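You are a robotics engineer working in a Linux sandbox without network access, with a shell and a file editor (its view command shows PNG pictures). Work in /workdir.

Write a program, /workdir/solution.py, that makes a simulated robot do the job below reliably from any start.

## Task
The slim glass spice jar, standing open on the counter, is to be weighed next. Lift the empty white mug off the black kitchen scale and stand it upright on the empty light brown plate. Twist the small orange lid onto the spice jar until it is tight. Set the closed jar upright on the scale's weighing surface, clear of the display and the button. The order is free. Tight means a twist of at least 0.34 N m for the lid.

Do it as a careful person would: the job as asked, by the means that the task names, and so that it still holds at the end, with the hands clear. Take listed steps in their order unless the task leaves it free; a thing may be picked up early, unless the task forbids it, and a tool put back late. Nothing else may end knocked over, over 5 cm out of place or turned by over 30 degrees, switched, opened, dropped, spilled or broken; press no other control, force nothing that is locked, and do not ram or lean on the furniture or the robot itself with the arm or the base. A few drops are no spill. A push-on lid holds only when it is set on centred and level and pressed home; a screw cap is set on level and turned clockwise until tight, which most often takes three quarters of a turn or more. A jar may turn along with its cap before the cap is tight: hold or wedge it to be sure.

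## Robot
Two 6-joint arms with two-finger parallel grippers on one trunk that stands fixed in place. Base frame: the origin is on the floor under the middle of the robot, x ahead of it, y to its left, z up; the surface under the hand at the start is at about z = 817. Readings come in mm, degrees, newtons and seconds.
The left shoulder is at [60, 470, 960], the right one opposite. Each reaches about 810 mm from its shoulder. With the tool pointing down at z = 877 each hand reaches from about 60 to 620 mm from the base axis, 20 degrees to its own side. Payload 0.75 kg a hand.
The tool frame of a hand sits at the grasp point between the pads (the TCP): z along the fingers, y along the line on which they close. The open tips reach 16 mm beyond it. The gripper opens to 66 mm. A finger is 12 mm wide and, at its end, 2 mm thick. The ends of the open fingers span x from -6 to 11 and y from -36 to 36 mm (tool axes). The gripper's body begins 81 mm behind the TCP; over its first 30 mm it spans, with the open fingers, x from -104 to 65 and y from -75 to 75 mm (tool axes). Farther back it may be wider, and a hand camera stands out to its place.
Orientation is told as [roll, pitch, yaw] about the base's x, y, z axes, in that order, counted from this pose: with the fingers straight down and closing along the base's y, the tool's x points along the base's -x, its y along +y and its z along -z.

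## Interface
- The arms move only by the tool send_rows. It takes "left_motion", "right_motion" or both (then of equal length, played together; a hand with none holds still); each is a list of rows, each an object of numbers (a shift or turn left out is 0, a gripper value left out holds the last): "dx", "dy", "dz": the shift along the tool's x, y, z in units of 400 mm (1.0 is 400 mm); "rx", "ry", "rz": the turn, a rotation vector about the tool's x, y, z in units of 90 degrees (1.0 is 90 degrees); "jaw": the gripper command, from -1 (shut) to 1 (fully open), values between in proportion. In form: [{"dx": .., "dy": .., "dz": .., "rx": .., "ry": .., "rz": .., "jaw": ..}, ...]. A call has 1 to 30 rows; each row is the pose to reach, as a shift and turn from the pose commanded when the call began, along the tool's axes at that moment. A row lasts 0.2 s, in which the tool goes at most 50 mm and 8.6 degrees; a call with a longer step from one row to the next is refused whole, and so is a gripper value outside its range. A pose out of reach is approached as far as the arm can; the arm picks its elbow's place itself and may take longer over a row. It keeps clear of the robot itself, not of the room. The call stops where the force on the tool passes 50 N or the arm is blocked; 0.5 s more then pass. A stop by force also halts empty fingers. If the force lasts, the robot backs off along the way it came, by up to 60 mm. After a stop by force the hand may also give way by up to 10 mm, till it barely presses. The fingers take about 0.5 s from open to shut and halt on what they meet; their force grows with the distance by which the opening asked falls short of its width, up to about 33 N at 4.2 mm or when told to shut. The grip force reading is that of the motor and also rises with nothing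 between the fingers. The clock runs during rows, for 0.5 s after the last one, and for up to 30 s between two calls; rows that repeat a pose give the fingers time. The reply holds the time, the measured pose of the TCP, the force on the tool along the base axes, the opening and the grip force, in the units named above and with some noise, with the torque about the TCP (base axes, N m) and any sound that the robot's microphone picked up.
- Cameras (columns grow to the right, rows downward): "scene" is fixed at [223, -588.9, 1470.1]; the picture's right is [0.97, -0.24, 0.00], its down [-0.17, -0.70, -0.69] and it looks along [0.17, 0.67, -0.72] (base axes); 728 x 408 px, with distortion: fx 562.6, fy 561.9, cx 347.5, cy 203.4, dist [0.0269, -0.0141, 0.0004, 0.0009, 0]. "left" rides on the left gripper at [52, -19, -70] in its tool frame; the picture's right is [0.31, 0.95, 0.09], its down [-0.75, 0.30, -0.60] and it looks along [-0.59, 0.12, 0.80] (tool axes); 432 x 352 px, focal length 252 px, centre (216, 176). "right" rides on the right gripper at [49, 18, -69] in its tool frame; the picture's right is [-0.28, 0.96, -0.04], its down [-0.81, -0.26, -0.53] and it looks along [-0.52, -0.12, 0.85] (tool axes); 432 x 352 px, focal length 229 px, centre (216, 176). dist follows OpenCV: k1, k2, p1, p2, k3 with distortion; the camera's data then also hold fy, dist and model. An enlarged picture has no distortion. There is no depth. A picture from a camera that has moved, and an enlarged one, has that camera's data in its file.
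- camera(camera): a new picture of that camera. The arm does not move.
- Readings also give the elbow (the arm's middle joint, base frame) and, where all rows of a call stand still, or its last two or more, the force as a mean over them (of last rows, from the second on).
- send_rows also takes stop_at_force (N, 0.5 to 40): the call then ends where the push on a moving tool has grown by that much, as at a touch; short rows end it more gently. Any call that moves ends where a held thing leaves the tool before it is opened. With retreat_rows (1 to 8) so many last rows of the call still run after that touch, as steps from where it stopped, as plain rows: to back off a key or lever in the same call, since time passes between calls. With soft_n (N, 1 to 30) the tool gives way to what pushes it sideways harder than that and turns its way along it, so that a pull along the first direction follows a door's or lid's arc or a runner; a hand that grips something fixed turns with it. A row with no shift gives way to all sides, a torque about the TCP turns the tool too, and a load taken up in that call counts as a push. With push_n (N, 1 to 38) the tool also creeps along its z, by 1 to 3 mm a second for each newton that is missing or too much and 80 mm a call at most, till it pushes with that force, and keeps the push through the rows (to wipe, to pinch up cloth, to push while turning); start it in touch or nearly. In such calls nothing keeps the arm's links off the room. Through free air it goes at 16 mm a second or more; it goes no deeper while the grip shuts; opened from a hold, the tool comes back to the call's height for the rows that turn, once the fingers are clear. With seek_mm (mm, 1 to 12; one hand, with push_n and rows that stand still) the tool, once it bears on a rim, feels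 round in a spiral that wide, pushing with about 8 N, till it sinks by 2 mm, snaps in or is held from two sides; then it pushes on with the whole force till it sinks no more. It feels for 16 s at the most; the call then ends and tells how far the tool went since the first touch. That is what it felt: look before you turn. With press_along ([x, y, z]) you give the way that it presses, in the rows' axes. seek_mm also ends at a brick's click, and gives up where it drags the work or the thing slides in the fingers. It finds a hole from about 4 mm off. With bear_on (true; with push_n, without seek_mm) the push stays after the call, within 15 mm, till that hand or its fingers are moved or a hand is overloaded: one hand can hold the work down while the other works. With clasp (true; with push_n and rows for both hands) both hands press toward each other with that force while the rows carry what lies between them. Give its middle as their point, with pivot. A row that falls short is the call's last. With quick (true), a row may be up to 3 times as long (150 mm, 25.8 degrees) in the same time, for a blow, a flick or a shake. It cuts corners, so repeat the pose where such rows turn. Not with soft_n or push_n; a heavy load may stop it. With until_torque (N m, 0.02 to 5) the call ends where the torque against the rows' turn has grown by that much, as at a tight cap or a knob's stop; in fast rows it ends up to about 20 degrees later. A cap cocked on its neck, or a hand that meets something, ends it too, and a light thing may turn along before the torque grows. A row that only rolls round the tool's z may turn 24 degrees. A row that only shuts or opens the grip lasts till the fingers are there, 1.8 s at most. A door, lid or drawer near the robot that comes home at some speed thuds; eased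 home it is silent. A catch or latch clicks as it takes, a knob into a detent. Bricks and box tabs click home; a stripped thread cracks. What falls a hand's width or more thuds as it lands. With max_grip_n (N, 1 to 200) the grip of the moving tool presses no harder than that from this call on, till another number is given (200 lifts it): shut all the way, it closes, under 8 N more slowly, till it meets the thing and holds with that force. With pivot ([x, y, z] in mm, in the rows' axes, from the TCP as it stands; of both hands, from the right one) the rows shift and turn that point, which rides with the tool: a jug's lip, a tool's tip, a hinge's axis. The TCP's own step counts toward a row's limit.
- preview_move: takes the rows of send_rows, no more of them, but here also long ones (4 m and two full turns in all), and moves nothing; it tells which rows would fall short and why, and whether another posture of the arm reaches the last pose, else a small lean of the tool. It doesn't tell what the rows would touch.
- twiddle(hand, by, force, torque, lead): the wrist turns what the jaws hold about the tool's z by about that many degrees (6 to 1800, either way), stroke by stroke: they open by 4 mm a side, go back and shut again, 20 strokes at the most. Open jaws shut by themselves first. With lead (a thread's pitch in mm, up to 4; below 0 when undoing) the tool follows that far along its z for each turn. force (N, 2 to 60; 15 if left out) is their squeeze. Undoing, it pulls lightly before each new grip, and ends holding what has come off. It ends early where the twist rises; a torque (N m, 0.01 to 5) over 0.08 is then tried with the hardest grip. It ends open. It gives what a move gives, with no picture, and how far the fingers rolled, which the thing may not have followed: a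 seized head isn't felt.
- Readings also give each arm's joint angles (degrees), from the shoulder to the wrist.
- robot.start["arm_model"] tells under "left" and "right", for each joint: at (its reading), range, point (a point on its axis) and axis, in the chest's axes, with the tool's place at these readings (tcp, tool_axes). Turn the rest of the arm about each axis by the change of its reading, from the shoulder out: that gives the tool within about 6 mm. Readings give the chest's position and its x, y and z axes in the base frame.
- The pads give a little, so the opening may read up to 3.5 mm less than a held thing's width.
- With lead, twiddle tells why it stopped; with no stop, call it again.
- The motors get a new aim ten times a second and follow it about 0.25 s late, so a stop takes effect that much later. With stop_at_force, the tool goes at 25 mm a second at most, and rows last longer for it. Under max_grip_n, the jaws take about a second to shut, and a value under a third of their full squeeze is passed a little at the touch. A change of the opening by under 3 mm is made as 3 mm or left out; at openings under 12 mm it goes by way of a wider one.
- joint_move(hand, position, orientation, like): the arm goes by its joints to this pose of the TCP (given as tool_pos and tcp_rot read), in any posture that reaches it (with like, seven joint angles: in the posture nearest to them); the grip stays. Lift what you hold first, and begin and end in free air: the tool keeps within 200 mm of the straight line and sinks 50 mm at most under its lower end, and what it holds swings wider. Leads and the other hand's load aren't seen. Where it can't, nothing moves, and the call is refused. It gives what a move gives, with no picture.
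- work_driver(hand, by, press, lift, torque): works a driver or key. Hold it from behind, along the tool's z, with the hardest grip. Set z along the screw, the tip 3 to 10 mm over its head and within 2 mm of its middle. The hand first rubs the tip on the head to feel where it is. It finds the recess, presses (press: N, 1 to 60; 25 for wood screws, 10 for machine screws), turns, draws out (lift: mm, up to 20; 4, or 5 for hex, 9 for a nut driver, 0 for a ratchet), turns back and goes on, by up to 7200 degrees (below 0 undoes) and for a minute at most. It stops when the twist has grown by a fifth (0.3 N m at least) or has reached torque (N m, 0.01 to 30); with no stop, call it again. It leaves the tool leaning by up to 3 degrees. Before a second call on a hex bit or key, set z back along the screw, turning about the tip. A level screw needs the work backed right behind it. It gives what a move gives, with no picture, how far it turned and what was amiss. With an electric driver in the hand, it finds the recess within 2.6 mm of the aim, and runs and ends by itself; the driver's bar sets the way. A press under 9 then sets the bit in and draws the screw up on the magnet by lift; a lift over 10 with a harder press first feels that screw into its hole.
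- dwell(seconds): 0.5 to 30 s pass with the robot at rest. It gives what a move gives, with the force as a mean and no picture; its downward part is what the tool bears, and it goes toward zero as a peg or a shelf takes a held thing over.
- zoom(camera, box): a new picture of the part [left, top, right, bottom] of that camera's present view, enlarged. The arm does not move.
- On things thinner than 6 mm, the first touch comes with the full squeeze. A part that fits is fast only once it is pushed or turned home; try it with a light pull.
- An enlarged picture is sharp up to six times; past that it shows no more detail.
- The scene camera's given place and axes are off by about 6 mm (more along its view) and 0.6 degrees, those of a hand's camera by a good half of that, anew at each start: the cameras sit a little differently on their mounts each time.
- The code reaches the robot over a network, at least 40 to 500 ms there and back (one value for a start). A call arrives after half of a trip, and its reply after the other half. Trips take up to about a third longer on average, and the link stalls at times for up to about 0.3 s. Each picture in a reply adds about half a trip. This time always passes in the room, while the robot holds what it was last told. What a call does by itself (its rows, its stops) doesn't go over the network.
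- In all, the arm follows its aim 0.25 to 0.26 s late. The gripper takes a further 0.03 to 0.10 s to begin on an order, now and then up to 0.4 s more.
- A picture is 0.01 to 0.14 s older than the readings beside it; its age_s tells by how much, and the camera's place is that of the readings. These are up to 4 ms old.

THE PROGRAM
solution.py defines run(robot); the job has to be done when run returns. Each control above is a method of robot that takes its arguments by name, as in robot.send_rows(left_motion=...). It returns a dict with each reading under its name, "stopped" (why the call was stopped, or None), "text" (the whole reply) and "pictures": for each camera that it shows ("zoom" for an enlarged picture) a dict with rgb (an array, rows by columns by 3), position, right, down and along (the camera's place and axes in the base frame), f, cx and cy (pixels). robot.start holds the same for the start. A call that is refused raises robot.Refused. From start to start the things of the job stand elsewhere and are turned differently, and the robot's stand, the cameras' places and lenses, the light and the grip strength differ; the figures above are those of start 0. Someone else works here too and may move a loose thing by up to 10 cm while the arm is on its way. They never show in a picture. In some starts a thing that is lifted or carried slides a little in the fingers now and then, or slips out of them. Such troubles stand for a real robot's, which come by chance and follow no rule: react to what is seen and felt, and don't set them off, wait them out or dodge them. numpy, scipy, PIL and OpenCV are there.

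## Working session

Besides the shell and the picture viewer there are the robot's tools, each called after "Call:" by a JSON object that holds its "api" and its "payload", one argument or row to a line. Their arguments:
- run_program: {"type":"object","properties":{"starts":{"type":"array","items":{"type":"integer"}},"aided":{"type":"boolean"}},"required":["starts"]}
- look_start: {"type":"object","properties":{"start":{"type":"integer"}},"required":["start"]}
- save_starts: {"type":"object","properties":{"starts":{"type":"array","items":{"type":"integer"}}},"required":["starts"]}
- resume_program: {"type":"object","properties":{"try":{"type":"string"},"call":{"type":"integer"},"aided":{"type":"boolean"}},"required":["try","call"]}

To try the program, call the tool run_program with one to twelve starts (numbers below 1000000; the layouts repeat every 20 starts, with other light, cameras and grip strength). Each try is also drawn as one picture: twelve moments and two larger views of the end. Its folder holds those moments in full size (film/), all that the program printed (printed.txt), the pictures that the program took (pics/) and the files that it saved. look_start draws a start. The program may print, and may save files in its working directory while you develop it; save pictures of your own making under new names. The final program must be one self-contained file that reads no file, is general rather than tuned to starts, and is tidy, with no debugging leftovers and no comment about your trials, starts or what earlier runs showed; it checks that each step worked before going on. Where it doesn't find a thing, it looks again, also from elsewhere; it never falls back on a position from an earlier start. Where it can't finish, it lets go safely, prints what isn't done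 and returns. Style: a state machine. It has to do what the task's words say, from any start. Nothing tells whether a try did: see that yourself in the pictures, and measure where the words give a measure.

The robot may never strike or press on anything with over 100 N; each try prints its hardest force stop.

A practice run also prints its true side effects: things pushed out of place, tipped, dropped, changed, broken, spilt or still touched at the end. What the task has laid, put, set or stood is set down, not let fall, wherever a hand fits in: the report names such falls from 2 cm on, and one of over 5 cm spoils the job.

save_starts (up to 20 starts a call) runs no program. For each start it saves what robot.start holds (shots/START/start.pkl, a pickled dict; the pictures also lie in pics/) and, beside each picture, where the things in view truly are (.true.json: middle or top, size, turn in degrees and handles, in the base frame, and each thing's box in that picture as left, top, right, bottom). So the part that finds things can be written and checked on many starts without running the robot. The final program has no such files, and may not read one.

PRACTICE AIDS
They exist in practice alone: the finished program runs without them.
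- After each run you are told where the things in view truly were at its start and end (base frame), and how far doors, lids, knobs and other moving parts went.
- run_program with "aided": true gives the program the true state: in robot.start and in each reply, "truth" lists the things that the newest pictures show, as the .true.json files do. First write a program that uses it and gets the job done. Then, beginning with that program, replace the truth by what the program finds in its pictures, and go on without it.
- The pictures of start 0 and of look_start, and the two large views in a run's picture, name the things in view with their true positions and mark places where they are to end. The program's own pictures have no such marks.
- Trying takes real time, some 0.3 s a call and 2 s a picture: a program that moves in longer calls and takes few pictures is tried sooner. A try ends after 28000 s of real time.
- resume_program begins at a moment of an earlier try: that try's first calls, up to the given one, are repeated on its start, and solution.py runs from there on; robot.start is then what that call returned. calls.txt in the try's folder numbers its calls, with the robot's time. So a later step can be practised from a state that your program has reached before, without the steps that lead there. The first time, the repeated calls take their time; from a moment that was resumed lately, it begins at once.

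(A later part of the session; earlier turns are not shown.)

View /workdir/tmp/v.png

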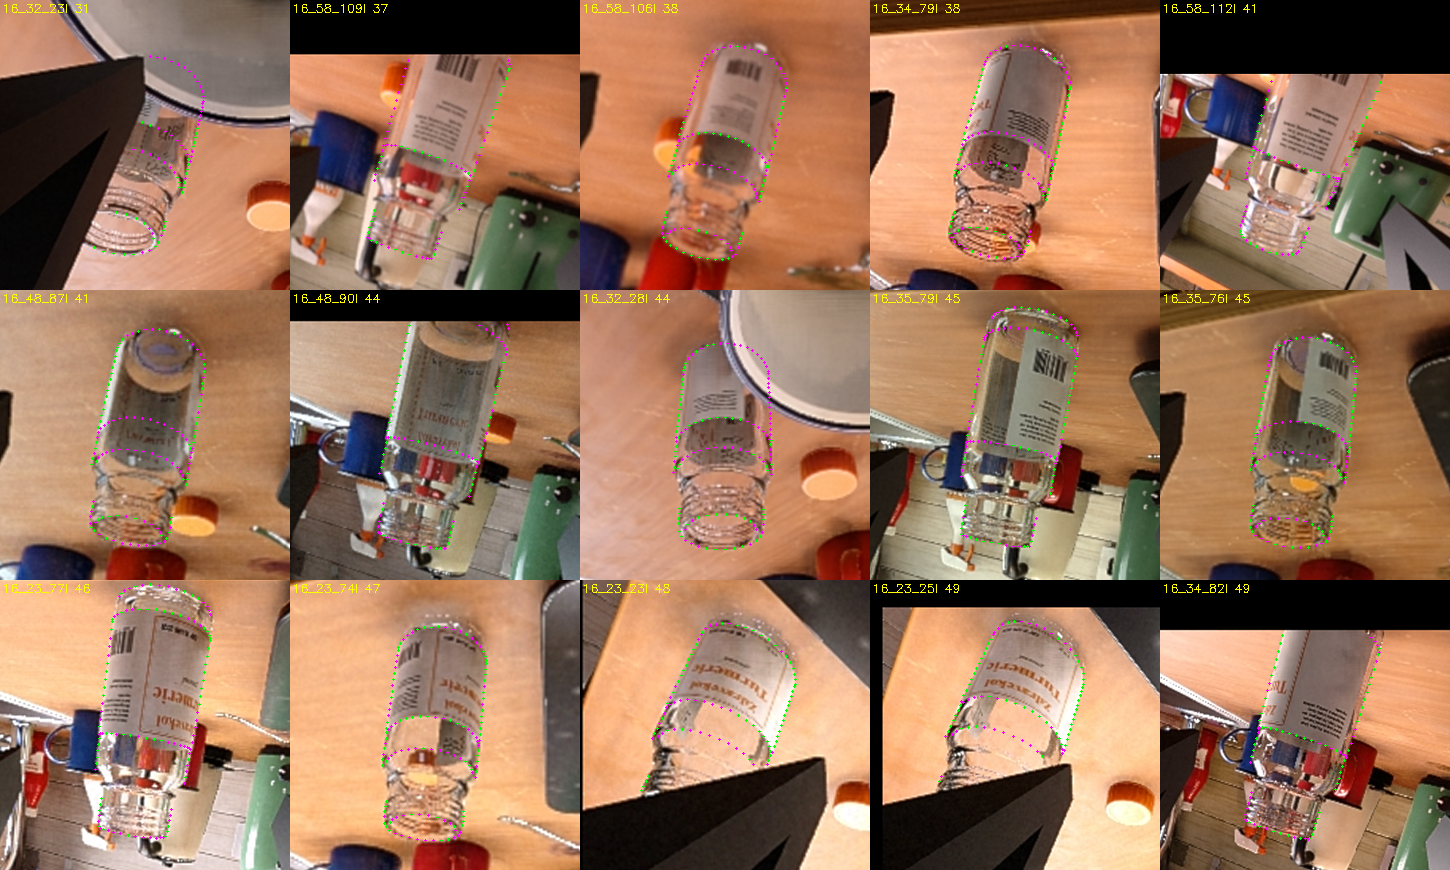

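```bash
cd /workdir && ls dev runs | head -120 && cat dev/build.sh && wc -l dev/p*.py
```

```text
dev:
an1.py
an10.py
an11.py
an12.py
an13.py
an14.py
an15.py
an2.py
an20.py
an21.py
an22.py
an23.py
an24.py
an3.py
an4.py
an5.py
an6.py
an7.py
an8.py
an9.py
base.py
build.sh
cal_dev.py
clear.py
dv.py
e1.py
e2.py
e3.py
e4.py
e5.py
e6.py
ed.py
inh.py
last.sh
logwrap.py
mont.py
p1_motion.py
p2_vision.py
p3_world.py
p4_job.py
plan20.py
reach.py
replay.py
t1.py
t2.py
t3.py
t_common.py
tr.py
tracer.py
tt.py
vis0.py
w.sh

runs:
002_start1
003_start2
004_start0
004_start2
004_start3
004_start8
005_start3
006_start3
007_start3
008_start3
009_start7
010_start3
011_start3
013_start20
013_start21
013_start22
013_start23
013_start24
013_start25
013_start26
013_start28
013_start29
013_start32
013_start34
013_start35
014_start20
014_start23
014_start35
015_start23
015_start26
015_start29
015_start32
015_start34
015_start35
016_start23
016_start32
016_start34
016_start35
016_start48
016_start58
#!/bin/sh
cd /workdir; cat dev/p1_motion.py dev/p2_vision.py dev/p3_world.py dev/p4_job.py dev/tracer.py dev/logwrap.py > solution.py; python3 -m py_compile solution.py
  271 dev/p1_motion.py
  187 dev/p2_vision.py
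  391 dev/p3_world.py
  541 dev/p4_job.py
   13 dev/plan20.py
 1403 total
```

```bash
cd /workdir && cat dev/p1_motion.py
```

```text
import cv2
import numpy as np
from scipy.linalg import block_diag
from scipy.spatial.transform import Rotation

UP = np.array([0.0, 0.0, 1.0])
TOOL_DOWN = np.diag([-1.0, 1.0, -1.0])
JAW_OPEN = 66.0
TIP = 16.0


class Trouble(Exception):
    """A step did not work out."""


def unit(v):
    return v / (np.linalg.norm(v, axis=-1, keepdims=True) + 1e-12)


def turn(degrees):
    """Rotation matrix of a rotation vector in degrees."""
    return cv2.Rodrigues(np.radians(np.asarray(degrees, float)))[0]


def turn_vector(matrix):
    return Rotation.from_matrix(matrix).as_rotvec(degrees=True)


def swing(a, b):
    """The smallest rotation vector that takes direction a to direction b."""
    axis = np.cross(a, b)
    return unit(axis) * np.degrees(np.arctan2(np.linalg.norm(axis), a @ b))


def angle_between(a, b):
    return np.linalg.norm(swing(a, b))


def level(heading):
    return np.array([np.cos(np.radians(heading)), np.sin(np.radians(heading)), 0.0])


def heading_of(v):
    return np.degrees(np.arctan2(v[1], v[0]))


def wrap(angle):
    return (angle + 180.0) % 360.0 - 180.0


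def attitude(heading, dip=90.0):
    """Tool axes with the fingers pointing along a heading, dipped below level, closing level."""
    z = level(heading) * np.cos(np.radians(dip)) - UP * np.sin(np.radians(dip))
    y = level(heading + 90.0)
    return np.column_stack([np.cross(y, z), y, z])


def orthonormal(matrix):
    u, _, v = np.linalg.svd(matrix)
    return u @ v


class Arm:
    """Moves one arm in true coordinates, allowing for its joints' offsets and friction."""

    JOINTS = [0, 1, 3, 4, 5, 6]

    def __init__(self, link, side):
        self.link, self.side = link, side
        start = link.reading
        model = start["arm_model"][side]
        chest = orthonormal(np.array(start["chest axes"]).T)
        origin = np.array(start["chest position"])
        self.at = np.array(model["at"])[self.JOINTS]
        self.limits = np.array(model["range"])[self.JOINTS]
        self.points = np.array(model["point"])[self.JOINTS] @ chest.T + origin
        self.axes = unit(np.array(model["axis"])[self.JOINTS]) @ chest.T
        self.tcp = chest @ model["tcp"] + origin
        self.tool_axes = chest @ orthonormal(np.array(model["tool_axes"]).T)
        self.shoulder = self.points[1]
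        self.hand_length = np.linalg.norm(self.tcp - self.points[4])
        self.upper_arm, self.forearm = (np.linalg.norm(self.points[2] - self.points[j]) for j in (1, 4))
        self.span = 0.98 * (self.upper_arm + self.forearm)
        self.stoop = angle_between(UP, self.points[2] - self.shoulder) + self.limits[1, 1] - self.at[1]
        self.errors, self.slack_learnt = np.zeros(12), np.zeros((2, 6))
        self.aim = self.read_pose()

    def reading(self, name):
        return np.array(self.link.reading[f"{self.side}_{name}"], float)

    @property
    def width(self):
        return float(self.reading("grip_width"))

    def read_pose(self):
        spin = Rotation.from_euler("xyz", self.reading("tcp_rot"), degrees=True).as_matrix()
        return self.reading("tool_pos"), spin @ TOOL_DOWN

    def joints(self):
        return self.solve(*self.read_pose(), self.reading("joint angles")[self.JOINTS])[0]

    def error_terms(self, q):
        """The matrix that gives the joints' errors from their offsets and their sag under the hand's weight."""
        return np.hstack([np.eye(6), -np.diag(self.forward(q)[2][2])])

    def true_joints(self):
        q = self.joints()
        return q + self.error_terms(q) @ self.errors

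    def pose(self):
        return self.forward(self.true_joints())[:2]

    def forward(self, q):
        """TCP position, tool axes and Jacobian (mm and degrees per degree)."""
        spin, shift = np.eye(3), np.zeros(3)
        axes, points = np.empty((6, 3)), np.empty((6, 3))
        for j in range(6):
            axes[j], points[j] = spin @ self.axes[j], spin @ self.points[j] + shift
            spin = spin @ turn(self.axes[j] * (q[j] - self.at[j]))
            shift = points[j] - spin @ self.points[j]
        place = spin @ self.tcp + shift
        jacobian = np.vstack([np.radians(np.cross(axes, place - points)).T, axes.T])
        return place, spin @ self.tool_axes, jacobian

    def solve(self, place, axes, seed):
        """Joint angles near the seed for a pose, and whether the arm can take them."""
        q = np.array(seed, float)
        for _ in range(25):
            p, m, jacobian = self.forward(q)
            error = np.r_[place - p, turn_vector(axes @ m.T)]
            if np.abs(error).max() < 0.01:
                return q, bool(np.all((q > self.limits[:, 0] + 2) & (q < self.limits[:, 1] - 2)))
            step = np.linalg.solve(jacobian.T @ jacobian + 1e-4 * np.eye(6), jacobian.T @ error)
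            q += step * min(1.0, 20.0 / np.abs(step).max())
        return q, False

    def plan(self, place, axes, step):
        """True joint angles along a straight line to a pose, or None if it is out of reach."""
        start = self.true_joints()
        p0, m0, _ = self.forward(start)
        lean = swing(m0[:, 2], axes[:, 2])
        roll = turn_vector((turn(lean) @ m0).T @ axes)[2]
        for roll in (roll, roll - np.copysign(360.0, roll)):
            count = int(max(np.linalg.norm(place - p0) / step, np.hypot(np.linalg.norm(lean), roll) / 6.5)) + 1
            path = [start]
            for f in np.arange(1, count + 1) / count:
                q, reached = self.solve(p0 + f * (place - p0), turn(f * lean) @ m0 @ turn(f * roll * UP), path[-1])
                if not reached:
                    break
                path.append(q)
            else:
                return path
        return None

    def reaches(self, place, axes):
        """Whether the arm can take a pose with its elbow and wrist well bent and its joints off their stops."""
        wrist = place - self.hand_length * axes[:, 2] - self.shoulder
        distance, toward = np.linalg.norm(wrist), heading_of(wrist)
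        if distance > self.span:
            return False
        bend = np.arccos((self.upper_arm ** 2 + distance ** 2 - self.forearm ** 2) / (2 * self.upper_arm * distance))
        stoop = angle_between(UP, wrist) - np.degrees(bend)
        elbow = self.upper_arm * attitude(toward, stoop - 90)[:, 2]
        return (stoop < self.stoop - 5 and 18 < angle_between(wrist - elbow, axes[:, 2]) < 120
                and abs(wrap(heading_of(axes[:, 1]) - 90 - toward)) < 163)

    def nearest(self, place, axes):
        """The place itself, or the next one at its height toward the shoulder that is within reach."""
        wrist = place - self.hand_length * axes[:, 2] - self.shoulder
        excess = np.linalg.norm(wrist[:2]) - np.sqrt(self.span ** 2 - wrist[2] ** 2)
        return place - max(excess, 0.0) * unit(wrist * [1, 1, 0])

    def lead(self):
        """How far the joints' command lies ahead of their readings."""
        q = self.joints()
        place, axes, jacobian = self.forward(q)
        error = np.r_[self.aim[0] - place, turn_vector(self.aim[1] @ axes.T)]
        return np.linalg.solve(jacobian.T @ jacobian + 1e-3 * np.eye(6), jacobian.T @ error)

    def slack(self, q):
        """The leads below and above which the joints begin to move; the shoulder's grows with its load."""
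        reach = np.linalg.norm((self.forward(q)[0] - self.shoulder)[:2])
        return self.slack_learnt + [[-0.15, -np.clip(0.004 * reach - 0.6, 0.3, 1.7), -0.3, -0.1, -0.2, -0.1],
                                    [0.15, 0.3, 0.3, 0.1, 0.1, 0.1]]

    def send(self, poses, width=None, **options):
        """Plays commanded poses, split into rows and calls that the robot takes."""
        fine, last = [], self.aim
        for place, axes in poses:
            spin = turn_vector(last[1].T @ axes)
            count = int(max(np.linalg.norm(place - last[0]) / 45.0, np.linalg.norm(spin) / 8.2)) + 1
            fine += [(last[0] + (place - last[0]) * k / count, last[1] @ turn(spin * k / count))
                     for k in range(1, count + 1)]
            last = (place, axes)
        for first in range(0, len(fine), 20):
            p0, m0 = self.aim
            rows = []
            for place, axes in fine[first:first + 20]:
                values = np.r_[m0.T @ (place - p0) / 400.0, turn_vector(m0.T @ axes) / 90.0]
                rows.append(dict(zip(("dx", "dy", "dz", "rx", "ry", "rz"), values.tolist())))
                if width is not None:
                    rows[-1]["jaw"] = float(np.clip(2.0 * width / JAW_OPEN - 1.0, -1.0, 1.0))
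            reply = self.link.call("send_rows", **{f"{self.side}_motion": rows}, **options)
            self.aim = self.read_pose() if reply["stopped"] else (place, axes)
            if reply["stopped"]:
                return reply["stopped"]
        return None

    def follow(self, path, width=None, settle=0):
        """Runs along true joint angles, leading each joint the way it moves, and then rests for some rows."""
        lead, poses = self.lead(), []
        creeping = not settle and np.abs(path[-1] - path[0])[:3].max() < 8.0
        for before, q in zip(path, path[1:]):
            low, high = self.slack(q)
            if creeping:
                low, high = np.minimum(low, lead), np.maximum(high, lead)
            lead = np.select([q - before > 0.03, q - before < -0.03], [high, low], np.clip(lead, low, high))
            poses.append(self.forward(q - self.error_terms(q - self.errors[:6]) @ self.errors + lead)[:2])
        stopped = self.send(poses + poses[-1:] * settle, width)
        if stopped:
            raise Trouble(f"the {self.side} arm was stopped: {stopped}")

    def move(self, place, axes=None, within=None, step=30.0, width=None):
        """Goes straight to a pose, then trims till it is there within so many mm."""
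        axes = self.pose()[1] if axes is None else axes
        path = self.plan(place, axes, step)
        if path is None:
            raise Trouble(f"the {self.side} arm cannot reach {np.round(place)}")
        self.follow(path, width, 2 if within else 0)
        for _ in range(8 if within else 0):
            p, m = self.pose()
            trace('trim', self, p - place, within)
            if np.linalg.norm((p - place) * [1, 1, 0.6]) < within and np.linalg.norm(turn_vector(m.T @ axes)) < 1 + within / 2:
                break
            self.trim(path[-1], within)

    def trim(self, goal, within):
        """Moves the joints that are off their goal, and learns their slack from where they stop."""
        q = self.true_joints()
        lever = np.linalg.norm(self.forward(q)[2], axis=0)
        error = np.where(np.abs(goal - q) > np.maximum(0.4 * within / lever, 0.04), goal - q, 0.0)
        self.follow([q, q + error], settle=1)
        left = goal - self.true_joints()
        stuck = left * error > 0.7 * error ** 2
        change = np.where(stuck, np.sign(error) * np.clip(np.abs(error), 0.12, 0.3), np.clip(0.7 * left, -0.3, 0.3))
        self.slack_learnt = np.clip(self.slack_learnt + change * [error < 0, error > 0], -0.7, 0.7)

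    def relax(self, down=0.0):
        """Takes off whatever push the arm exerts, but for that of aiming so many mm lower."""
        q = self.joints()
        place, axes, _ = self.forward(q + np.mean(self.slack(q), axis=0))
        self.send([(place - down * UP, axes)])

    def jaws(self, width, force=200.0):
        return self.send([self.aim], width, max_grip_n=force)


class Link:
    """The line to the robot; keeps the newest readings."""

    def __init__(self, robot):
        self.robot, self.reading = robot, robot.start

    def call(self, name, **arguments):
        try:
            reply = getattr(self.robot, name)(**arguments)
        except self.robot.Refused as refusal:
            raise Trouble(f"{name} was refused: {refusal}") from refusal
        if "left_tool_pos" in reply:
            self.reading = reply
        return reply
```

```bash
cd /workdir && cat dev/p2_vision.py
```

```text
EDGE_STEP = 4.0


def sample(image, pixels):
    """Bilinear samples of an image; zero outside it."""
    flat = np.clip(pixels.reshape(-1, 2), -9.0, 9999.0).astype(np.float32)
    rows = -(-len(flat) // 1024)
    values = cv2.remap(image, np.resize(flat, (rows, 1024, 2)), None, cv2.INTER_LINEAR)
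    return values.reshape((-1,) + image.shape[2:])[:len(flat)].reshape(pixels.shape[:-1] + image.shape[2:])


class View:
    """One picture with its lens, its camera's place (eye, axes) and, per pixel, how far the sight is free."""

    def __init__(self, picture):
        self.rgb = np.asarray(picture["rgb"], np.float32) / 255.0
        self.lab = cv2.cvtColor(self.rgb, cv2.COLOR_RGB2Lab)
        self.focal = np.array([picture["f"], picture.get("fy", picture["f"])])
        self.centre = np.array([picture["cx"], picture["cy"]]) - 0.5
        self.distortion = picture.get("dist")
        self.eye = np.array(picture["position"], float)
        self.axes = orthonormal(np.column_stack([picture["right"], picture["down"], picture["along"]]))
        self.free = np.zeros(self.rgb.shape[:2], np.float32)
        self.free[3:-3, 3:-3] = 2500.0
        self.slopes, self.fields = {}, {}

    def project(self, points):
        v = (points - self.eye) @ self.axes
        flat = np.clip(v[..., :2] / np.maximum(v[..., 2:], 1e-3), -1.6, 1.6)
        if self.distortion is not None:
            k1, k2, p1, p2, k3 = self.distortion
            x, y = flat[..., :1], flat[..., 1:]
            r2 = np.minimum(x * x + y * y, 1.0)
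            flat = flat * (1 + r2 * (k1 + r2 * (k2 + r2 * k3)) + 2 * p1 * y + 2 * p2 * x) + r2 * [p2, p1]
        return self.centre + self.focal * flat

    def trace(self, points, tangents):
        """Pixels and unit normals of points on an outline."""
        pixels = self.project(points)
        return pixels, unit(self.project(points + tangents) - pixels)[..., ::-1] * [1, -1]

    def zoom_at(self, points):
        """Pixels per mm."""
        return self.focal[0] / np.maximum((points - self.eye) @ self.axes[:, 2], 20.0)

    def hide(self, points, margin=0):
        """Marks what lies behind the hull of some points as hidden."""
        points = points[(points - self.eye) @ self.axes[:, 2] > 5.0]
        if len(points):
            hull = cv2.convexHull(self.project(points).round().astype(np.int32))
            cover, distance = self.free.copy(), float(np.linalg.norm(points - self.eye, axis=1).min())
            cv2.fillConvexPoly(cover, hull, distance)
            cv2.polylines(cover, [hull], True, distance, 2 * margin + 1)
            self.free = np.minimum(self.free, cover)

    def shows(self, points, pixels):
        return sample(self.free, pixels) > np.linalg.norm(points - self.eye, axis=-1)

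    def slope(self, blur):
        """The colour gradients along columns and rows, scaled to the height of a step."""
        if blur not in self.slopes:
            soft = cv2.GaussianBlur(self.lab, (0, 0), blur)
            self.slopes[blur] = [cv2.Sobel(soft, -1, *order, scale=np.hypot(blur, 0.9) / 3.2) for order in ((1, 0), (0, 1))]
        return self.slopes[blur]

    def edge_field(self, blur):
        """Per pixel the edge's doubled direction, of length up to 1."""
        if blur not in self.fields:
            gx, gy = self.slope(blur)
            xx, yy, xy = (gx * gx).sum(2), (gy * gy).sum(2), (gx * gy).sum(2)
            self.fields[blur] = np.dstack([xx - yy, 2 * xy]) / (xx + yy + EDGE_STEP ** 2)[..., None]
        return self.fields[blur]

    def edges(self, pixels, normals, reach, blur):
        """How far along each normal the best edge lies, and how clear it is (0 to 1)."""
        steps = np.linspace(-reach, reach, 25)
        line = pixels[:, None] + normals[:, None] * steps[:, None]
        gx, gy = (sample(g, line) for g in self.slope(blur))
        nx, ny = normals[:, None, :1], normals[:, None, 1:]
        across = np.linalg.norm(gx * nx + gy * ny, axis=2)
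        along = np.linalg.norm(gx * ny - gy * nx, axis=2)[:, 1:-1]
        left, mid, right = across[:, :-2], across[:, 1:-1], across[:, 2:]
        clear = np.clip((mid ** 2 - 3 * along ** 2) / (mid ** 2 + EDGE_STEP ** 2), 0, 1) * (mid > left) * (mid >= right)
        pick = np.arange(len(pixels)), (clear * mid ** 0.3 * np.exp(-(steps[1:-1] / reach) ** 2)).argmax(1)
        nudge = 0.5 * (right[pick] - left[pick]) / np.maximum(2 * mid[pick] - left[pick] - right[pick], 1e-6)
        return steps[1:-1][pick[1]] + np.clip(nudge, -0.5, 0.5) * (steps[1] - steps[0]), clear[pick]


class Round:
    """The outline of a turned body: arcs (radius, height, part) and walls (radius, from, to).

    With `bead`, each arc is the spine of a bead of that radius, and both its edges count.
    """

    PARTS = {"near": [0], "far": [1], "all": [2, 3], "front": [2]}

    def __init__(self, arcs, walls, step, bead=0.0):
        rows = []
        for radius, height, part in arcs:
            count = int(np.pi * radius / step)
            rows += [(radius, height, half, t, bulge) for half in self.PARTS[part] for bulge in {bead, -bead}
                     for t in (np.arange(count) + 0.5) / count * 2 - 1]
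        for radius, low, high in walls:
            rows += [(radius, z, 4, t, 0) for z in np.linspace(low, high, int((high - low) / step) + 2) for t in (-1, 1)]
        self.r, self.z, self.kind, self.t, self.bulge = np.array(rows).T
        self.radius, self.middle = self.r.max(), self.z.mean() * UP

    def outline(self, eyes):
        """Points, tangents and weights of the outline as seen from places in the body's axes."""
        away = np.linalg.norm(eyes[:, :2], axis=1)[:, None] + 1e-6
        edge = np.where((self.kind == 2) | (self.kind == 3), np.pi / 2, np.arccos(np.minimum(self.r / away, 1.0)))
        far, wall = self.kind % 2 == 1, self.kind == 4
        span = np.where(far, np.pi - edge, edge)
        angle = np.arctan2(eyes[:, 1:2], eyes[:, :1]) + np.pi * far + self.t * span
        cos, sin = np.cos(angle), np.sin(angle)
        points = np.stack([self.r * cos, self.r * sin, np.broadcast_to(self.z, cos.shape)], -1)
        tangents = np.stack([-sin * ~wall, cos * ~wall, np.broadcast_to(self.t * wall, cos.shape)], -1)
        if self.bulge.any():
            points = points + self.bulge[:, None] * unit(np.cross(tangents, points - eyes[:, None]))
        weights = 1e-6 + np.where(wall, np.sin(edge) * away / np.hypot(away, eyes[:, 2:] - self.z), span * 2 / np.pi)
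        return points, tangents, weights


class Drawn:
    """An outline made of fixed lines."""

    def __init__(self, lines, step):
        points, tangents = [], []
        for line in lines:
            line = np.array(line, float)
            run = np.r_[0, np.cumsum(np.linalg.norm(np.diff(line, axis=0), axis=1))]
            count = int(run[-1] / step) + 1
            at = (np.arange(count) + 0.5) / count * run[-1]
            here, ahead = (np.column_stack([np.interp(s, run, c) for c in line.T]) for s in (at, at + 0.01))
            points.append(here)
            tangents.append(unit(ahead - here))
        self.points, self.tangents = np.vstack(points), np.vstack(tangents)
        self.middle = self.points[:, 2].mean() * UP
        self.radius = np.linalg.norm(self.points - self.middle, axis=1).mean()

    def outline(self, eyes):
        return self.points[None], self.tangents[None], np.ones((len(eyes), len(self.points)))


class Sighting:
    """An outline fitted to the edges in a view. It may shift, and turn about its own axes by `play` degrees."""

    def __init__(self, view, shape, foot, axes, play=(0, 0, 0), rise=10.0, reach=4.0):
        self.view, self.shape, self.axes = view, shape, axes
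        self.middle = foot + axes @ shape.middle
        zoom = view.zoom_at(self.middle)
        self.grain = max(0.6, 0.45 * zoom)
        prior = np.diag(1.0 / np.r_[50.0, 50.0, rise, np.maximum(play, 1e-3)] ** 2)
        moved = np.zeros(6)
        widest = max(3.0, reach * zoom)
        for width in np.r_[np.geomspace(widest, 3 * self.grain, 5), 3 * self.grain]:
            self.measure(width)
            step = np.zeros(6)
            for _ in range(4):
                miss = self.gaps - self.jacobian @ step
                trust = self.weights * self.clear / (1 + (3 * miss / width) ** 2) ** 2 * (3 / width) ** 2 / 4
                self.information = self.jacobian.T @ (self.jacobian * trust[:, None])
                step = np.linalg.solve(self.information + prior, self.jacobian.T @ (trust * self.gaps) - prior @ moved)
            moved += step
            self.middle, self.axes = self.middle + step[:3], self.axes @ turn(step[3:])
        self.measure(3 * self.grain)
        self.hits = self.clear * np.exp(-0.5 * (self.gaps / self.grain) ** 2)
        self.quality = self.hits @ self.weights / (self.weights.sum() + 1e-6)
        self.merit = self.quality * self.shown ** 0.3

    @property
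    def foot(self):
        return self.middle - self.axes @ self.shape.middle

    def measure(self, width):
        view = self.view
        points, tangents, weights = (a[0] for a in self.shape.outline(((view.eye - self.foot) @ self.axes)[None]))
        points = self.foot + points @ self.axes.T
        self.pixels, normals = view.trace(points, tangents @ self.axes.T)
        self.weights = weights * view.shows(points, self.pixels)
        self.shown = self.weights.sum() / weights.sum()
        self.gaps, self.clear = view.edges(self.pixels, normals, width, 0.6 if width < 5 else 1.2)
        motions = list(np.eye(3)) + [np.cross(np.radians(a), points - self.middle) for a in self.axes.T]
        self.jacobian = np.column_stack([((view.project(points + 0.1 * m) - self.pixels) * normals).sum(1) / 0.1
                                         for m in motions])
```

```bash
cd /workdir && cat dev/p3_world.py
```

```text
def rounded_box(length, width, corner, height):
    angles = np.radians([90 * k + a for k in range(4) for a in range(0, 91, 15)] + [0])
    signs = np.array([s for s in ((1, 1), (-1, 1), (-1, -1), (1, -1)) for _ in range(7)] + [(1, 1)])
    flat = signs * (np.array([length, width]) / 2 - corner) + corner * np.c_[np.cos(angles), np.sin(angles)]
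    return np.c_[flat, np.full(len(flat), height)]


def cylinder(radius, heights):
    return np.array([radius * level(a) + z * UP for z in heights for a in range(0, 360, 20)])


def finger_parts(side, width):
    """Corners of a finger and of its root, in the tool's axes."""
    parts = (((TIP, -1, 9, 0, 2), (-50, -25, 27, 6, 26), (-20, -14, 15, 3, 22)), ((-40, -30, 26, 4, 60), (-55, -30, 30, 4, 60)))
    return [np.array([(x, side * (width / 2 + y), z) for z, x0, x1, *ys in part for x in (x0, x1) for y in ys], float)
            for part in parts]


SCALE_TOP, PLATE_FLOOR = 18.0, 8.5
MUG_RADIUS, MUG_HEIGHT = 43.0, 80.0
JAR_RADIUS, JAR_HEIGHT = 21.5, 100.0
LID_RADIUS, LID_HEIGHT, LID_SEAT = 19.5, 18.0, 85.5

SHAPES = {
    "mug": Round([(41.6, 79.2, "all"), (43.2, 77.4, "near"), (40.5, 4.0, "near")], [(40.8, 8, 72)], 7.0),
    "jar": Round([(16.7, 99.3, "far"), (14.3, 99.5, "front"), (19.8, 71.7, "near"), (21.5, 57.3, "near"),
                  (21.8, 9.8, "near")], [(21.8, 10, 54), (21.3, 59, 73), (17.2, 90, 97)], 3.5),
    "lid": Round([(18.4, 17.4, "all"), (19.4, 0.3, "near")], [(19.3, 3, 14)], 2.5),
    "plate": Round([(94.0, 22.4, "all")], [], 8.0),
    "scale": Drawn([rounded_box(220, 170, 19, 16.5), rounded_box(24, 60, 0.1, 18) - [86, 0, 0]], 8.0),
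}
LABEL, BODY = [(21.6, 57.3, "near"), (21.8, 9.8, "near")], [(21.8, 10, 54), (21.3, 59, 73)]
JAR_SHAPES = {
    ("open", "above"): SHAPES["jar"],
    ("open", "beside"): Round(LABEL + [(16.5, 99.3, "near"), (20.0, 0.5, "near")], BODY + [(17.0, 86, 97)], 3.5),
    ("closed", "above"): Round(LABEL + [(18.4, 102.6, "all"), (19.4, 85.5, "near")], BODY + [(19.3, 88, 99)], 3.5),
    ("closed", "beside"): Round(LABEL + [(19.0, 102.2, "near"), (19.4, 85.5, "near"), (20.0, 0.5, "near")],
                                BODY + [(19.3, 88, 99)], 3.5),
}
MUG_RIM = Round([(41.0, 78.0, "near")], [], 2.5, bead=2.05)
OPEN_FINGERS = Drawn([np.array(line) * [1, side, 1] for side in (1, -1) for line in (
    [(0, 33, 16), (8.4, 33, 16)], [(-1.1, 33.1, 15), (-7.7, 34.9, -3)], [(9.2, 34.6, 15), (12.1, 44.9, -3)])], 1.5)
GRID = {"mug": 5.0, "jar": 3.0, "lid": 3.0, "plate": 7.0, "scale": 8.0}
GOOD = {"mug": 0.48, "jar": 0.41, "lid": 0.55, "plate": 0.45, "scale": 0.47}


def sweep(view, shape, feet, axes, step):
    """How well the outline suits the picture's edges at each of many places."""
    scores = np.zeros(len(feet))
    blurs = 2.0 ** np.clip(np.round(np.log2(0.45 * step * view.zoom_at(feet + axes @ shape.middle))), 0, 2)
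    for blur in np.unique(blurs):
        chosen = np.flatnonzero(blurs == blur)
        for part in np.array_split(chosen, len(chosen) // 2000 + 1):
            points, tangents, weights = shape.outline((view.eye - feet[part]) @ axes)
            points = feet[part, None] + points @ axes.T
            pixels, normals = view.trace(points, tangents @ axes.T)
            field, shown = sample(view.edge_field(blur), pixels), view.shows(points, pixels)
            nx, ny = normals[..., 0], normals[..., 1]
            match = field[..., 0] * (nx * nx - ny * ny) + field[..., 1] * 2 * nx * ny
            scores[part] = (match * shown * weights).sum(1) / ((shown + 0.3) * weights).sum(1)
    return scores


def warmth(seen, rings, middle, spread):
    """Red minus blue as a share of the brightness, on arcs (radius, height) of a fitted thing; 0 degrees faces the camera."""
    view = seen.view
    facing = heading_of((view.eye - seen.foot) @ seen.axes) + middle
    patch = np.array([r * level(facing + a) + z * UP for r, z in rings for a in np.linspace(-spread, spread, 12)])
    points = seen.foot + patch @ seen.axes.T
    pixels = view.project(points)
    colours = sample(view.rgb, pixels)[view.shows(points, pixels)]
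    return (colours[:, 0] - colours[:, 2]) / (colours.sum(1) + 0.02)


class Spot:
    """Where a thing stood for a while."""

    def __init__(self, index, lift, yaw):
        self.index, self.lift, self.yaw = index, lift, yaw


class World:
    """Finds the things, and estimates their places together with the errors of the cameras and the joints."""

    def __init__(self, link, arms):
        self.link, self.arms = link, arms
        self.values, self.priors, self.spreads = np.zeros(0), np.zeros(0), np.zeros(0)
        self.covariance = np.zeros((0, 0))
        self.height = self.unknown([820.0], [12.0])
        self.sizes = {name: self.unknown([1.0], [0.012]) for name in SHAPES}
        self.mounts = {"scene": self.unknown(np.zeros(6), [4, 4, 10, 0.5, 0.5, 0.5])}
        self.offsets, self.brackets = {}, {}
        self.scene = View(link.reading["pictures"]["scene"])
        for side, arm in arms.items():
            self.mounts[side] = self.unknown(np.zeros(6), [2, 2, 4, 0.3, 0.3, 0.3])
            self.offsets[side] = self.unknown(np.zeros(12), OFFSET_SPREAD + SAG_SPREAD)
            view, (place, axes) = View(link.reading["pictures"][side]), arm.read_pose()
            self.brackets[side] = (view.eye - place) @ axes, axes.T @ view.axes
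        self.spots, self.records = {}, []
        self.away, self.jar_state = set(), "open"

    def unknown(self, values, spreads):
        """Adds numbers to estimate, and gives their indices."""
        first = len(self.values)
        self.values, self.priors = np.r_[self.values, values], np.r_[self.priors, values]
        self.spreads = np.r_[self.spreads, spreads]
        self.covariance = block_diag(self.covariance, np.diag(np.square(spreads)))
        return np.arange(first, len(self.values))

    @property
    def counter(self):
        return self.values[self.height][0]

    def size(self, name):
        return self.values[self.sizes[name]][0]

    def foot(self, name):
        spot = self.spots[name]
        return np.r_[self.values[spot.index], self.counter + spot.lift]

    def expect(self, name, foot, spread=200.0):
        """Begins a new spot for a thing."""
        self.away.discard(name)
        self.spots[name] = Spot(self.unknown(foot[:2], [spread, spread]), self.lift_at(name, foot[None])[0], 0.0)
        return self.spots[name]

    def shape(self, name, view):
        if name == "jar":
            return JAR_SHAPES[self.jar_state, "above" if view.eye[2] > self.counter + 140 else "beside"]
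        return SHAPES[name]

    def stance(self, camera, view):
        """What the readings tell of a picture: the camera, its place and the joints of its arm."""
        joints = terms = None
        if camera in self.arms:
            arm, (offset, spin) = self.arms[camera], self.brackets[camera]
            tool = view.axes @ spin.T
            joints = arm.solve(view.eye - tool @ offset, tool, arm.joints())[0]
            terms = arm.error_terms(joints)
        return camera, view.eye, view.axes, joints, terms

    def camera_pose(self, stance):
        """A camera's true place and axes, and those of what carries it."""
        camera, eye, axes, joints, terms = stance
        carrier = (None, None, None)
        if joints is not None:
            arm = self.arms[camera]
            place, tool, jacobian = arm.forward(joints + terms @ self.values[self.offsets[camera]])
            carrier, (offset, spin) = (place, tool, jacobian @ terms), self.brackets[camera]
            eye, axes = place + tool @ offset, tool @ spin
        mount = self.values[self.mounts[camera]]
        return eye + axes @ mount[:3], axes @ turn(mount[3:]), carrier

    def in_camera(self, camera, pose, point, on_tool=False):
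        """A point in a camera's axes, and how that changes with the unknowns."""
        eye, axes, (place, _, jacobian) = pose
        slopes = np.zeros((3, len(self.values)))
        slopes[:, self.mounts[camera]] = np.c_[axes, np.cross(np.radians(axes.T), point - eye).T]
        if jacobian is not None and not on_tool:
            slopes[:, self.offsets[camera]] = jacobian[:3] + np.cross(np.radians(jacobian[3:].T), point - place).T
        return (point - eye) @ axes, -axes.T @ slopes

    def mismatch(self, camera, pose, note):
        """How far a noted sighting is from the estimate, and how that changes with the unknowns."""
        name, spot, middle, seen, _ = note
        if spot is None:
            expected, slopes = self.in_camera(camera, pose, pose[2][0] + pose[2][1] @ middle, on_tool=True)
            return expected - seen, slopes
        point = np.r_[self.values[spot.index], self.counter + spot.lift] + middle * self.size(name)
        expected, slopes = self.in_camera(camera, pose, point)
        slopes[:, np.r_[spot.index, self.height]] = pose[1].T
        slopes[:, self.sizes[name][0]] = middle @ pose[1] - seen
        return expected - seen * self.size(name), slopes

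    def adjust(self):
        """Solves for the unknowns that best explain all sightings so far."""
        for _ in range(6):
            information = np.diag(self.spreads ** -2.0)
            pull = (self.priors - self.values) / self.spreads ** 2
            for stance, notes in self.records:
                pose = self.camera_pose(stance)
                for note in notes:
                    miss, slopes = self.mismatch(stance[0], pose, note)
                    weight = note[4] / np.sqrt(1 + miss @ note[4] @ miss / 6)
                    information += slopes.T @ weight @ slopes
                    pull -= slopes.T @ weight @ miss
            self.covariance = np.linalg.inv(information)
            step = self.covariance @ pull
            self.values += step
            if np.abs(step).max() < 0.5:
                break
        for side, arm in self.arms.items():
            arm.errors = self.values[self.offsets[side]]

    @staticmethod
    def note(name, spot, seen, sway):
        """A sighting as a point in the camera's axes with its weight; `sway` is the camera's unsteadiness in degrees."""
        view = seen.view
        ray = (seen.middle - view.eye) @ view.axes
        distance = np.linalg.norm(ray)
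        blur = np.hypot(0.25, 0.25 / view.zoom_at(seen.middle))
        spread = view.axes.T @ np.linalg.inv(seen.information[:3, :3] + 1e-4 * np.eye(3)) @ view.axes
        spread += np.eye(3) * (0.4 ** 2 + blur ** 2 + np.radians(sway * distance) ** 2)
        spread += np.outer(ray, ray) * ((blur / seen.shape.radius) ** 2 + 0.003 ** 2) / seen.shown ** 2
        return name, spot, seen.shape.middle, ray, np.linalg.inv(spread)

    def doubt(self, view, point):
        """The covariance with which a view places a point."""
        slopes = view.axes @ self.in_camera(view.stance[0], self.camera_pose(view.stance), point)[1]
        slopes[2, self.height] = 1.0
        return slopes @ self.covariance @ slopes.T

    def picture(self, camera, box=None):
        """A new view, with its camera's place corrected and the robot's own parts masked."""
        if box is None:
            view = View(self.link.call("camera", camera=camera)["pictures"][camera])
        else:
            view = View(self.link.call("zoom", camera=camera, box=box)["pictures"]["zoom"])
        view.stance = self.stance(camera, view)
        view.eye, view.axes, view.carrier = self.camera_pose(view.stance)
        self.records.append((view.stance, []))
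        if camera in self.arms and self.arms[camera].width > JAW_OPEN - 0.5:
            self.sight_fingers(view)
        for side, arm in self.arms.items():
            place, axes = arm.pose()
            for part in finger_parts(1, arm.width) + finger_parts(-1, arm.width):
                view.hide(place + part @ axes.T, 3 if side == camera else 1)
            if side != camera:
                for part in HAND_PARTS:
                    view.hide(place + part @ axes.T)
                chain = [place - 100 * axes[:, 2], place - 200 * axes[:, 2], arm.reading("elbow") + 30 * UP, arm.shoulder]
                for a, b in zip(chain, chain[1:]):
                    view.hide((np.linspace(a, b, 6)[:, None] + 32 * np.vstack([view.axes.T, -view.axes.T])).reshape(-1, 3))
        return view

    def sight_fingers(self, view):
        """Learns how a hand's camera sits from where it shows the open fingers."""
        place, axes, _ = view.carrier
        mount = self.mounts[view.stance[0]][:3]
        spans = np.ceil(3 * np.sqrt(np.diag(self.covariance)[mount]) / [1, 1, 3])
        shifts = np.stack(np.meshgrid(*(np.arange(-n, n + 1) for n in spans)), -1).reshape(-1, 3) * [1, 1, 3]
        places = place + shifts @ view.axes.T
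        seen = Sighting(view, OPEN_FINGERS, places[sweep(view, OPEN_FINGERS, places, axes, 1.5).argmax()], axes, reach=2.0)
        if seen.quality > 0.78:
            self.learn(view, self.note("fingers", None, seen, 0.0))

    def learn(self, view, note):
        self.records[-1][1].append(note)
        self.adjust()
        view.eye, view.axes, view.carrier = self.camera_pose(view.stance)

    def look(self, camera, wanted=(), box=None):
        """Takes a picture and gives the sightings in it; wanted things are also searched for farther off."""
        view, sightings = self.picture(camera, box), {}
        for name in ("mug", "plate", "scale", "lid", "jar"):
            if name not in self.away:
                radius = 0.0 if name not in wanted else 130.0 if name in self.spots else 450.0
                seen = self.sight(view, name, radius)
                if seen:
                    sightings[name] = seen
                if seen and name == "mug":
                    view.hide(seen.foot + cylinder(MUG_RADIUS + 2, (0, MUG_HEIGHT)))
        return sightings

    def look_closely(self, around, radius, wanted=()):
        """Looks at a place through the scene camera, enlarged."""
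        box = self.scene_box(around, radius)
        return self.look("scene", wanted, box) if box else {}

    def scene_box(self, around, radius):
        pixel, half = self.scene.project(around), radius * self.scene.zoom_at(around)
        size = np.array(self.scene.free.shape[::-1])
        low, high = np.clip(pixel - half, 0, size), np.clip(pixel + half, 0, size)
        return np.r_[low, high].astype(int).tolist() if np.all(high - low > 0.7 * half) else None

    def sight_held(self, view, name, foot, axes):
        """A sighting of the thing in the camera's hand, which may have slid down from the given pose."""
        shape, play = (MUG_RIM, 4) if name == "mug" else (self.shape(name, view), 6)
        feet = foot + box_corners(range(-6, 7, 3), range(-6, 7, 3), np.arange(-45, 8, 1.5))
        scores, found = sweep(view, shape, feet, axes, 2.0), []
        for _ in range(6):
            start = feet[scores.argmax()]
            scores[np.linalg.norm(feet - start, axis=1) < 5] = -1
            found.append(Sighting(view, shape, start, axes, (play, play, 0), reach=3.0))
        self.last = found
        found = [s for s in found if s.shown > 0.1 and np.linalg.norm((s.middle - foot - axes @ shape.middle)[:2]) < 15
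                 and s.quality > GOOD[name] - 0.05 and (name == "mug" or self.colour_suits(name, s))]
        return max(found, key=lambda s: s.merit, default=None)

    def colour_suits(self, name, seen):
        """Tells the white mug from coloured ones, and the orange lid from the jar's neck."""
        if name == "mug":
            outside = warmth(seen, ((41, 25), (41, 45), (41, 62)), 0, 60)
            inside = warmth(seen, ((39, 60), (39, 70)), 180, 70)
            return not len(outside) or not len(inside) or abs(np.median(outside) - np.median(inside)) < 0.13
        if name == "lid" or (name == "jar" and self.jar_state == "closed"):
            base = 0.0 if name == "lid" else LID_SEAT
            tones = warmth(seen, ((7, base + 18), (14, base + 18), (19, base + 12), (19, base + 6)), 0, 80)
            return len(tones) > 0 and np.percentile(tones, 80) > 0.25
        return True

    def lift_at(self, name, places):
        """How high over the counter a thing stands at some places."""
        lift = np.zeros(len(places))
        if name in ("plate", "scale"):
            return lift
        if "plate" in self.spots:
            lift[np.linalg.norm(places[:, :2] - self.foot("plate")[:2], axis=1) < 80] = PLATE_FLOOR
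        if "scale" in self.spots:
            lift[self.off_scale(places) < 0] = SCALE_TOP
        elif name == "mug":
            lift[:] = SCALE_TOP
        return lift

    def off_scale(self, places):
        """The distance of places from the scale's edge; below zero on the scale."""
        local = (places[..., :2] - self.foot("scale")[:2]) @ turn(self.spots["scale"].yaw * UP)[:2, :2]
        over = np.abs(local) - [110.0, 85.0]
        return np.linalg.norm(np.maximum(over, 0), axis=-1) + np.minimum(over.max(-1), 0)

    def search(self, view, name, around, radius, yaws):
        """The best sighting of a thing within a radius of a place, or None."""
        shape, step = self.shape(name, view), GRID[name]
        ticks = np.arange(-int(radius / step), int(radius / step) + 1) * step
        places = np.stack(np.meshgrid(ticks, ticks), -1).reshape(-1, 2)
        places = places[np.linalg.norm(places, axis=1) <= radius] + around[:2]
        feet = np.c_[places, self.counter + self.lift_at(name, places)]
        rise = np.sqrt(self.doubt(view, around)[2, 2] + 9.0)
        layer = step * (view.eye[2] - self.counter) / shape.radius
        layers = int(2 * rise / layer + 0.5)
        feet = np.vstack([feet + k * layer * UP for k in range(-layers, layers + 1)])
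        half = np.array(view.free.shape[::-1]) / 2
        margin = 0.3 * shape.radius * view.zoom_at(feet + shape.middle)[:, None]
        feet = feet[np.all(np.abs(view.project(feet + shape.middle) - half) < half + np.minimum(margin, 40), axis=1)]
        if not len(feet):
            return None
        scores = np.array([sweep(view, shape, feet, turn(yaw * UP), step) for yaw in yaws])
        best, rays = scores.max(0), unit(feet + shape.middle - view.eye)
        found = []
        for _ in range(6):
            k = best.argmax()
            if best[k] < 0.15:
                break
            yaw = yaws[scores[:, k].argmax()]
            for flip in (0, 180) if name == "scale" else (0,):
                seen = Sighting(view, shape, feet[k], turn((yaw + flip) * UP), (0, 0, 10 * (name == "scale")), rise, 1.2 * step)
                if seen.shown > 0.45 and self.colour_suits(name, seen):
                    found.append(seen)
            best[np.linalg.norm(rays - rays[k], axis=1) * np.linalg.norm(feet[k] - view.eye) < 1.5 * step] = 0
        seen = max(found, key=lambda s: s.merit, default=None)
        self.last = found
        return seen if seen and seen.merit > GOOD[name] else None

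    def sight(self, view, name, radius=0.0):
        """Looks for a thing where it is expected, then within a radius, and learns from what is seen."""
        spot, seen = self.spots.get(name), None
        around = self.foot(name) if spot else np.r_[WORK_MIDDLE, self.counter]
        turns = name == "scale"
        if spot:
            near = 8.0 + 3.0 * np.sqrt(np.trace(self.doubt(view, around)))
            seen = self.search(view, name, around, min(near, 120.0), spot.yaw + np.array([-6, 0, 6] if turns else [0]))
        if radius and not seen:
            seen = self.search(view, name, around, radius, np.arange(0, 180, 6) if turns else [0])
        if not seen:
            return None
        camera = view.stance[0]
        sway = 0.02 if camera == "scene" else 0.2
        if spot:
            note = self.note(name, spot, seen, sway)
            miss, slopes = self.mismatch(camera, self.camera_pose(view.stance), note)
            if miss @ np.linalg.solve(slopes @ self.covariance @ slopes.T + np.linalg.inv(note[4]), miss) > 25:
                spot = None
        if not spot:
            spot = self.expect(name, seen.foot)
        local = (seen.middle - view.eye) @ view.axes, view.axes.T @ seen.axes
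        self.learn(view, self.note(name, spot, seen, sway))
        seen.middle, seen.axes = view.eye + view.axes @ local[0], view.axes @ local[1]
        spot.yaw = heading_of(seen.axes[:, 0])
        return seen


def box_corners(xs, ys, zs):
    return np.array([(x, y, z) for x in xs for y in ys for z in zs], float)


OFFSET_SPREAD = [1.5, 0.6, 0.6, 3.0, 1.5, 3.0]
SAG_SPREAD = [0.01, 0.04, 0.08, 0.2, 0.25, 0.01]
WORK_MIDDLE = (440.0, 20.0)
HAND_PARTS = [box_corners((-25, 25), (-77, 77), (-70, -97)), box_corners((-115, 66), (-25, 25), (-80, -135))]
```

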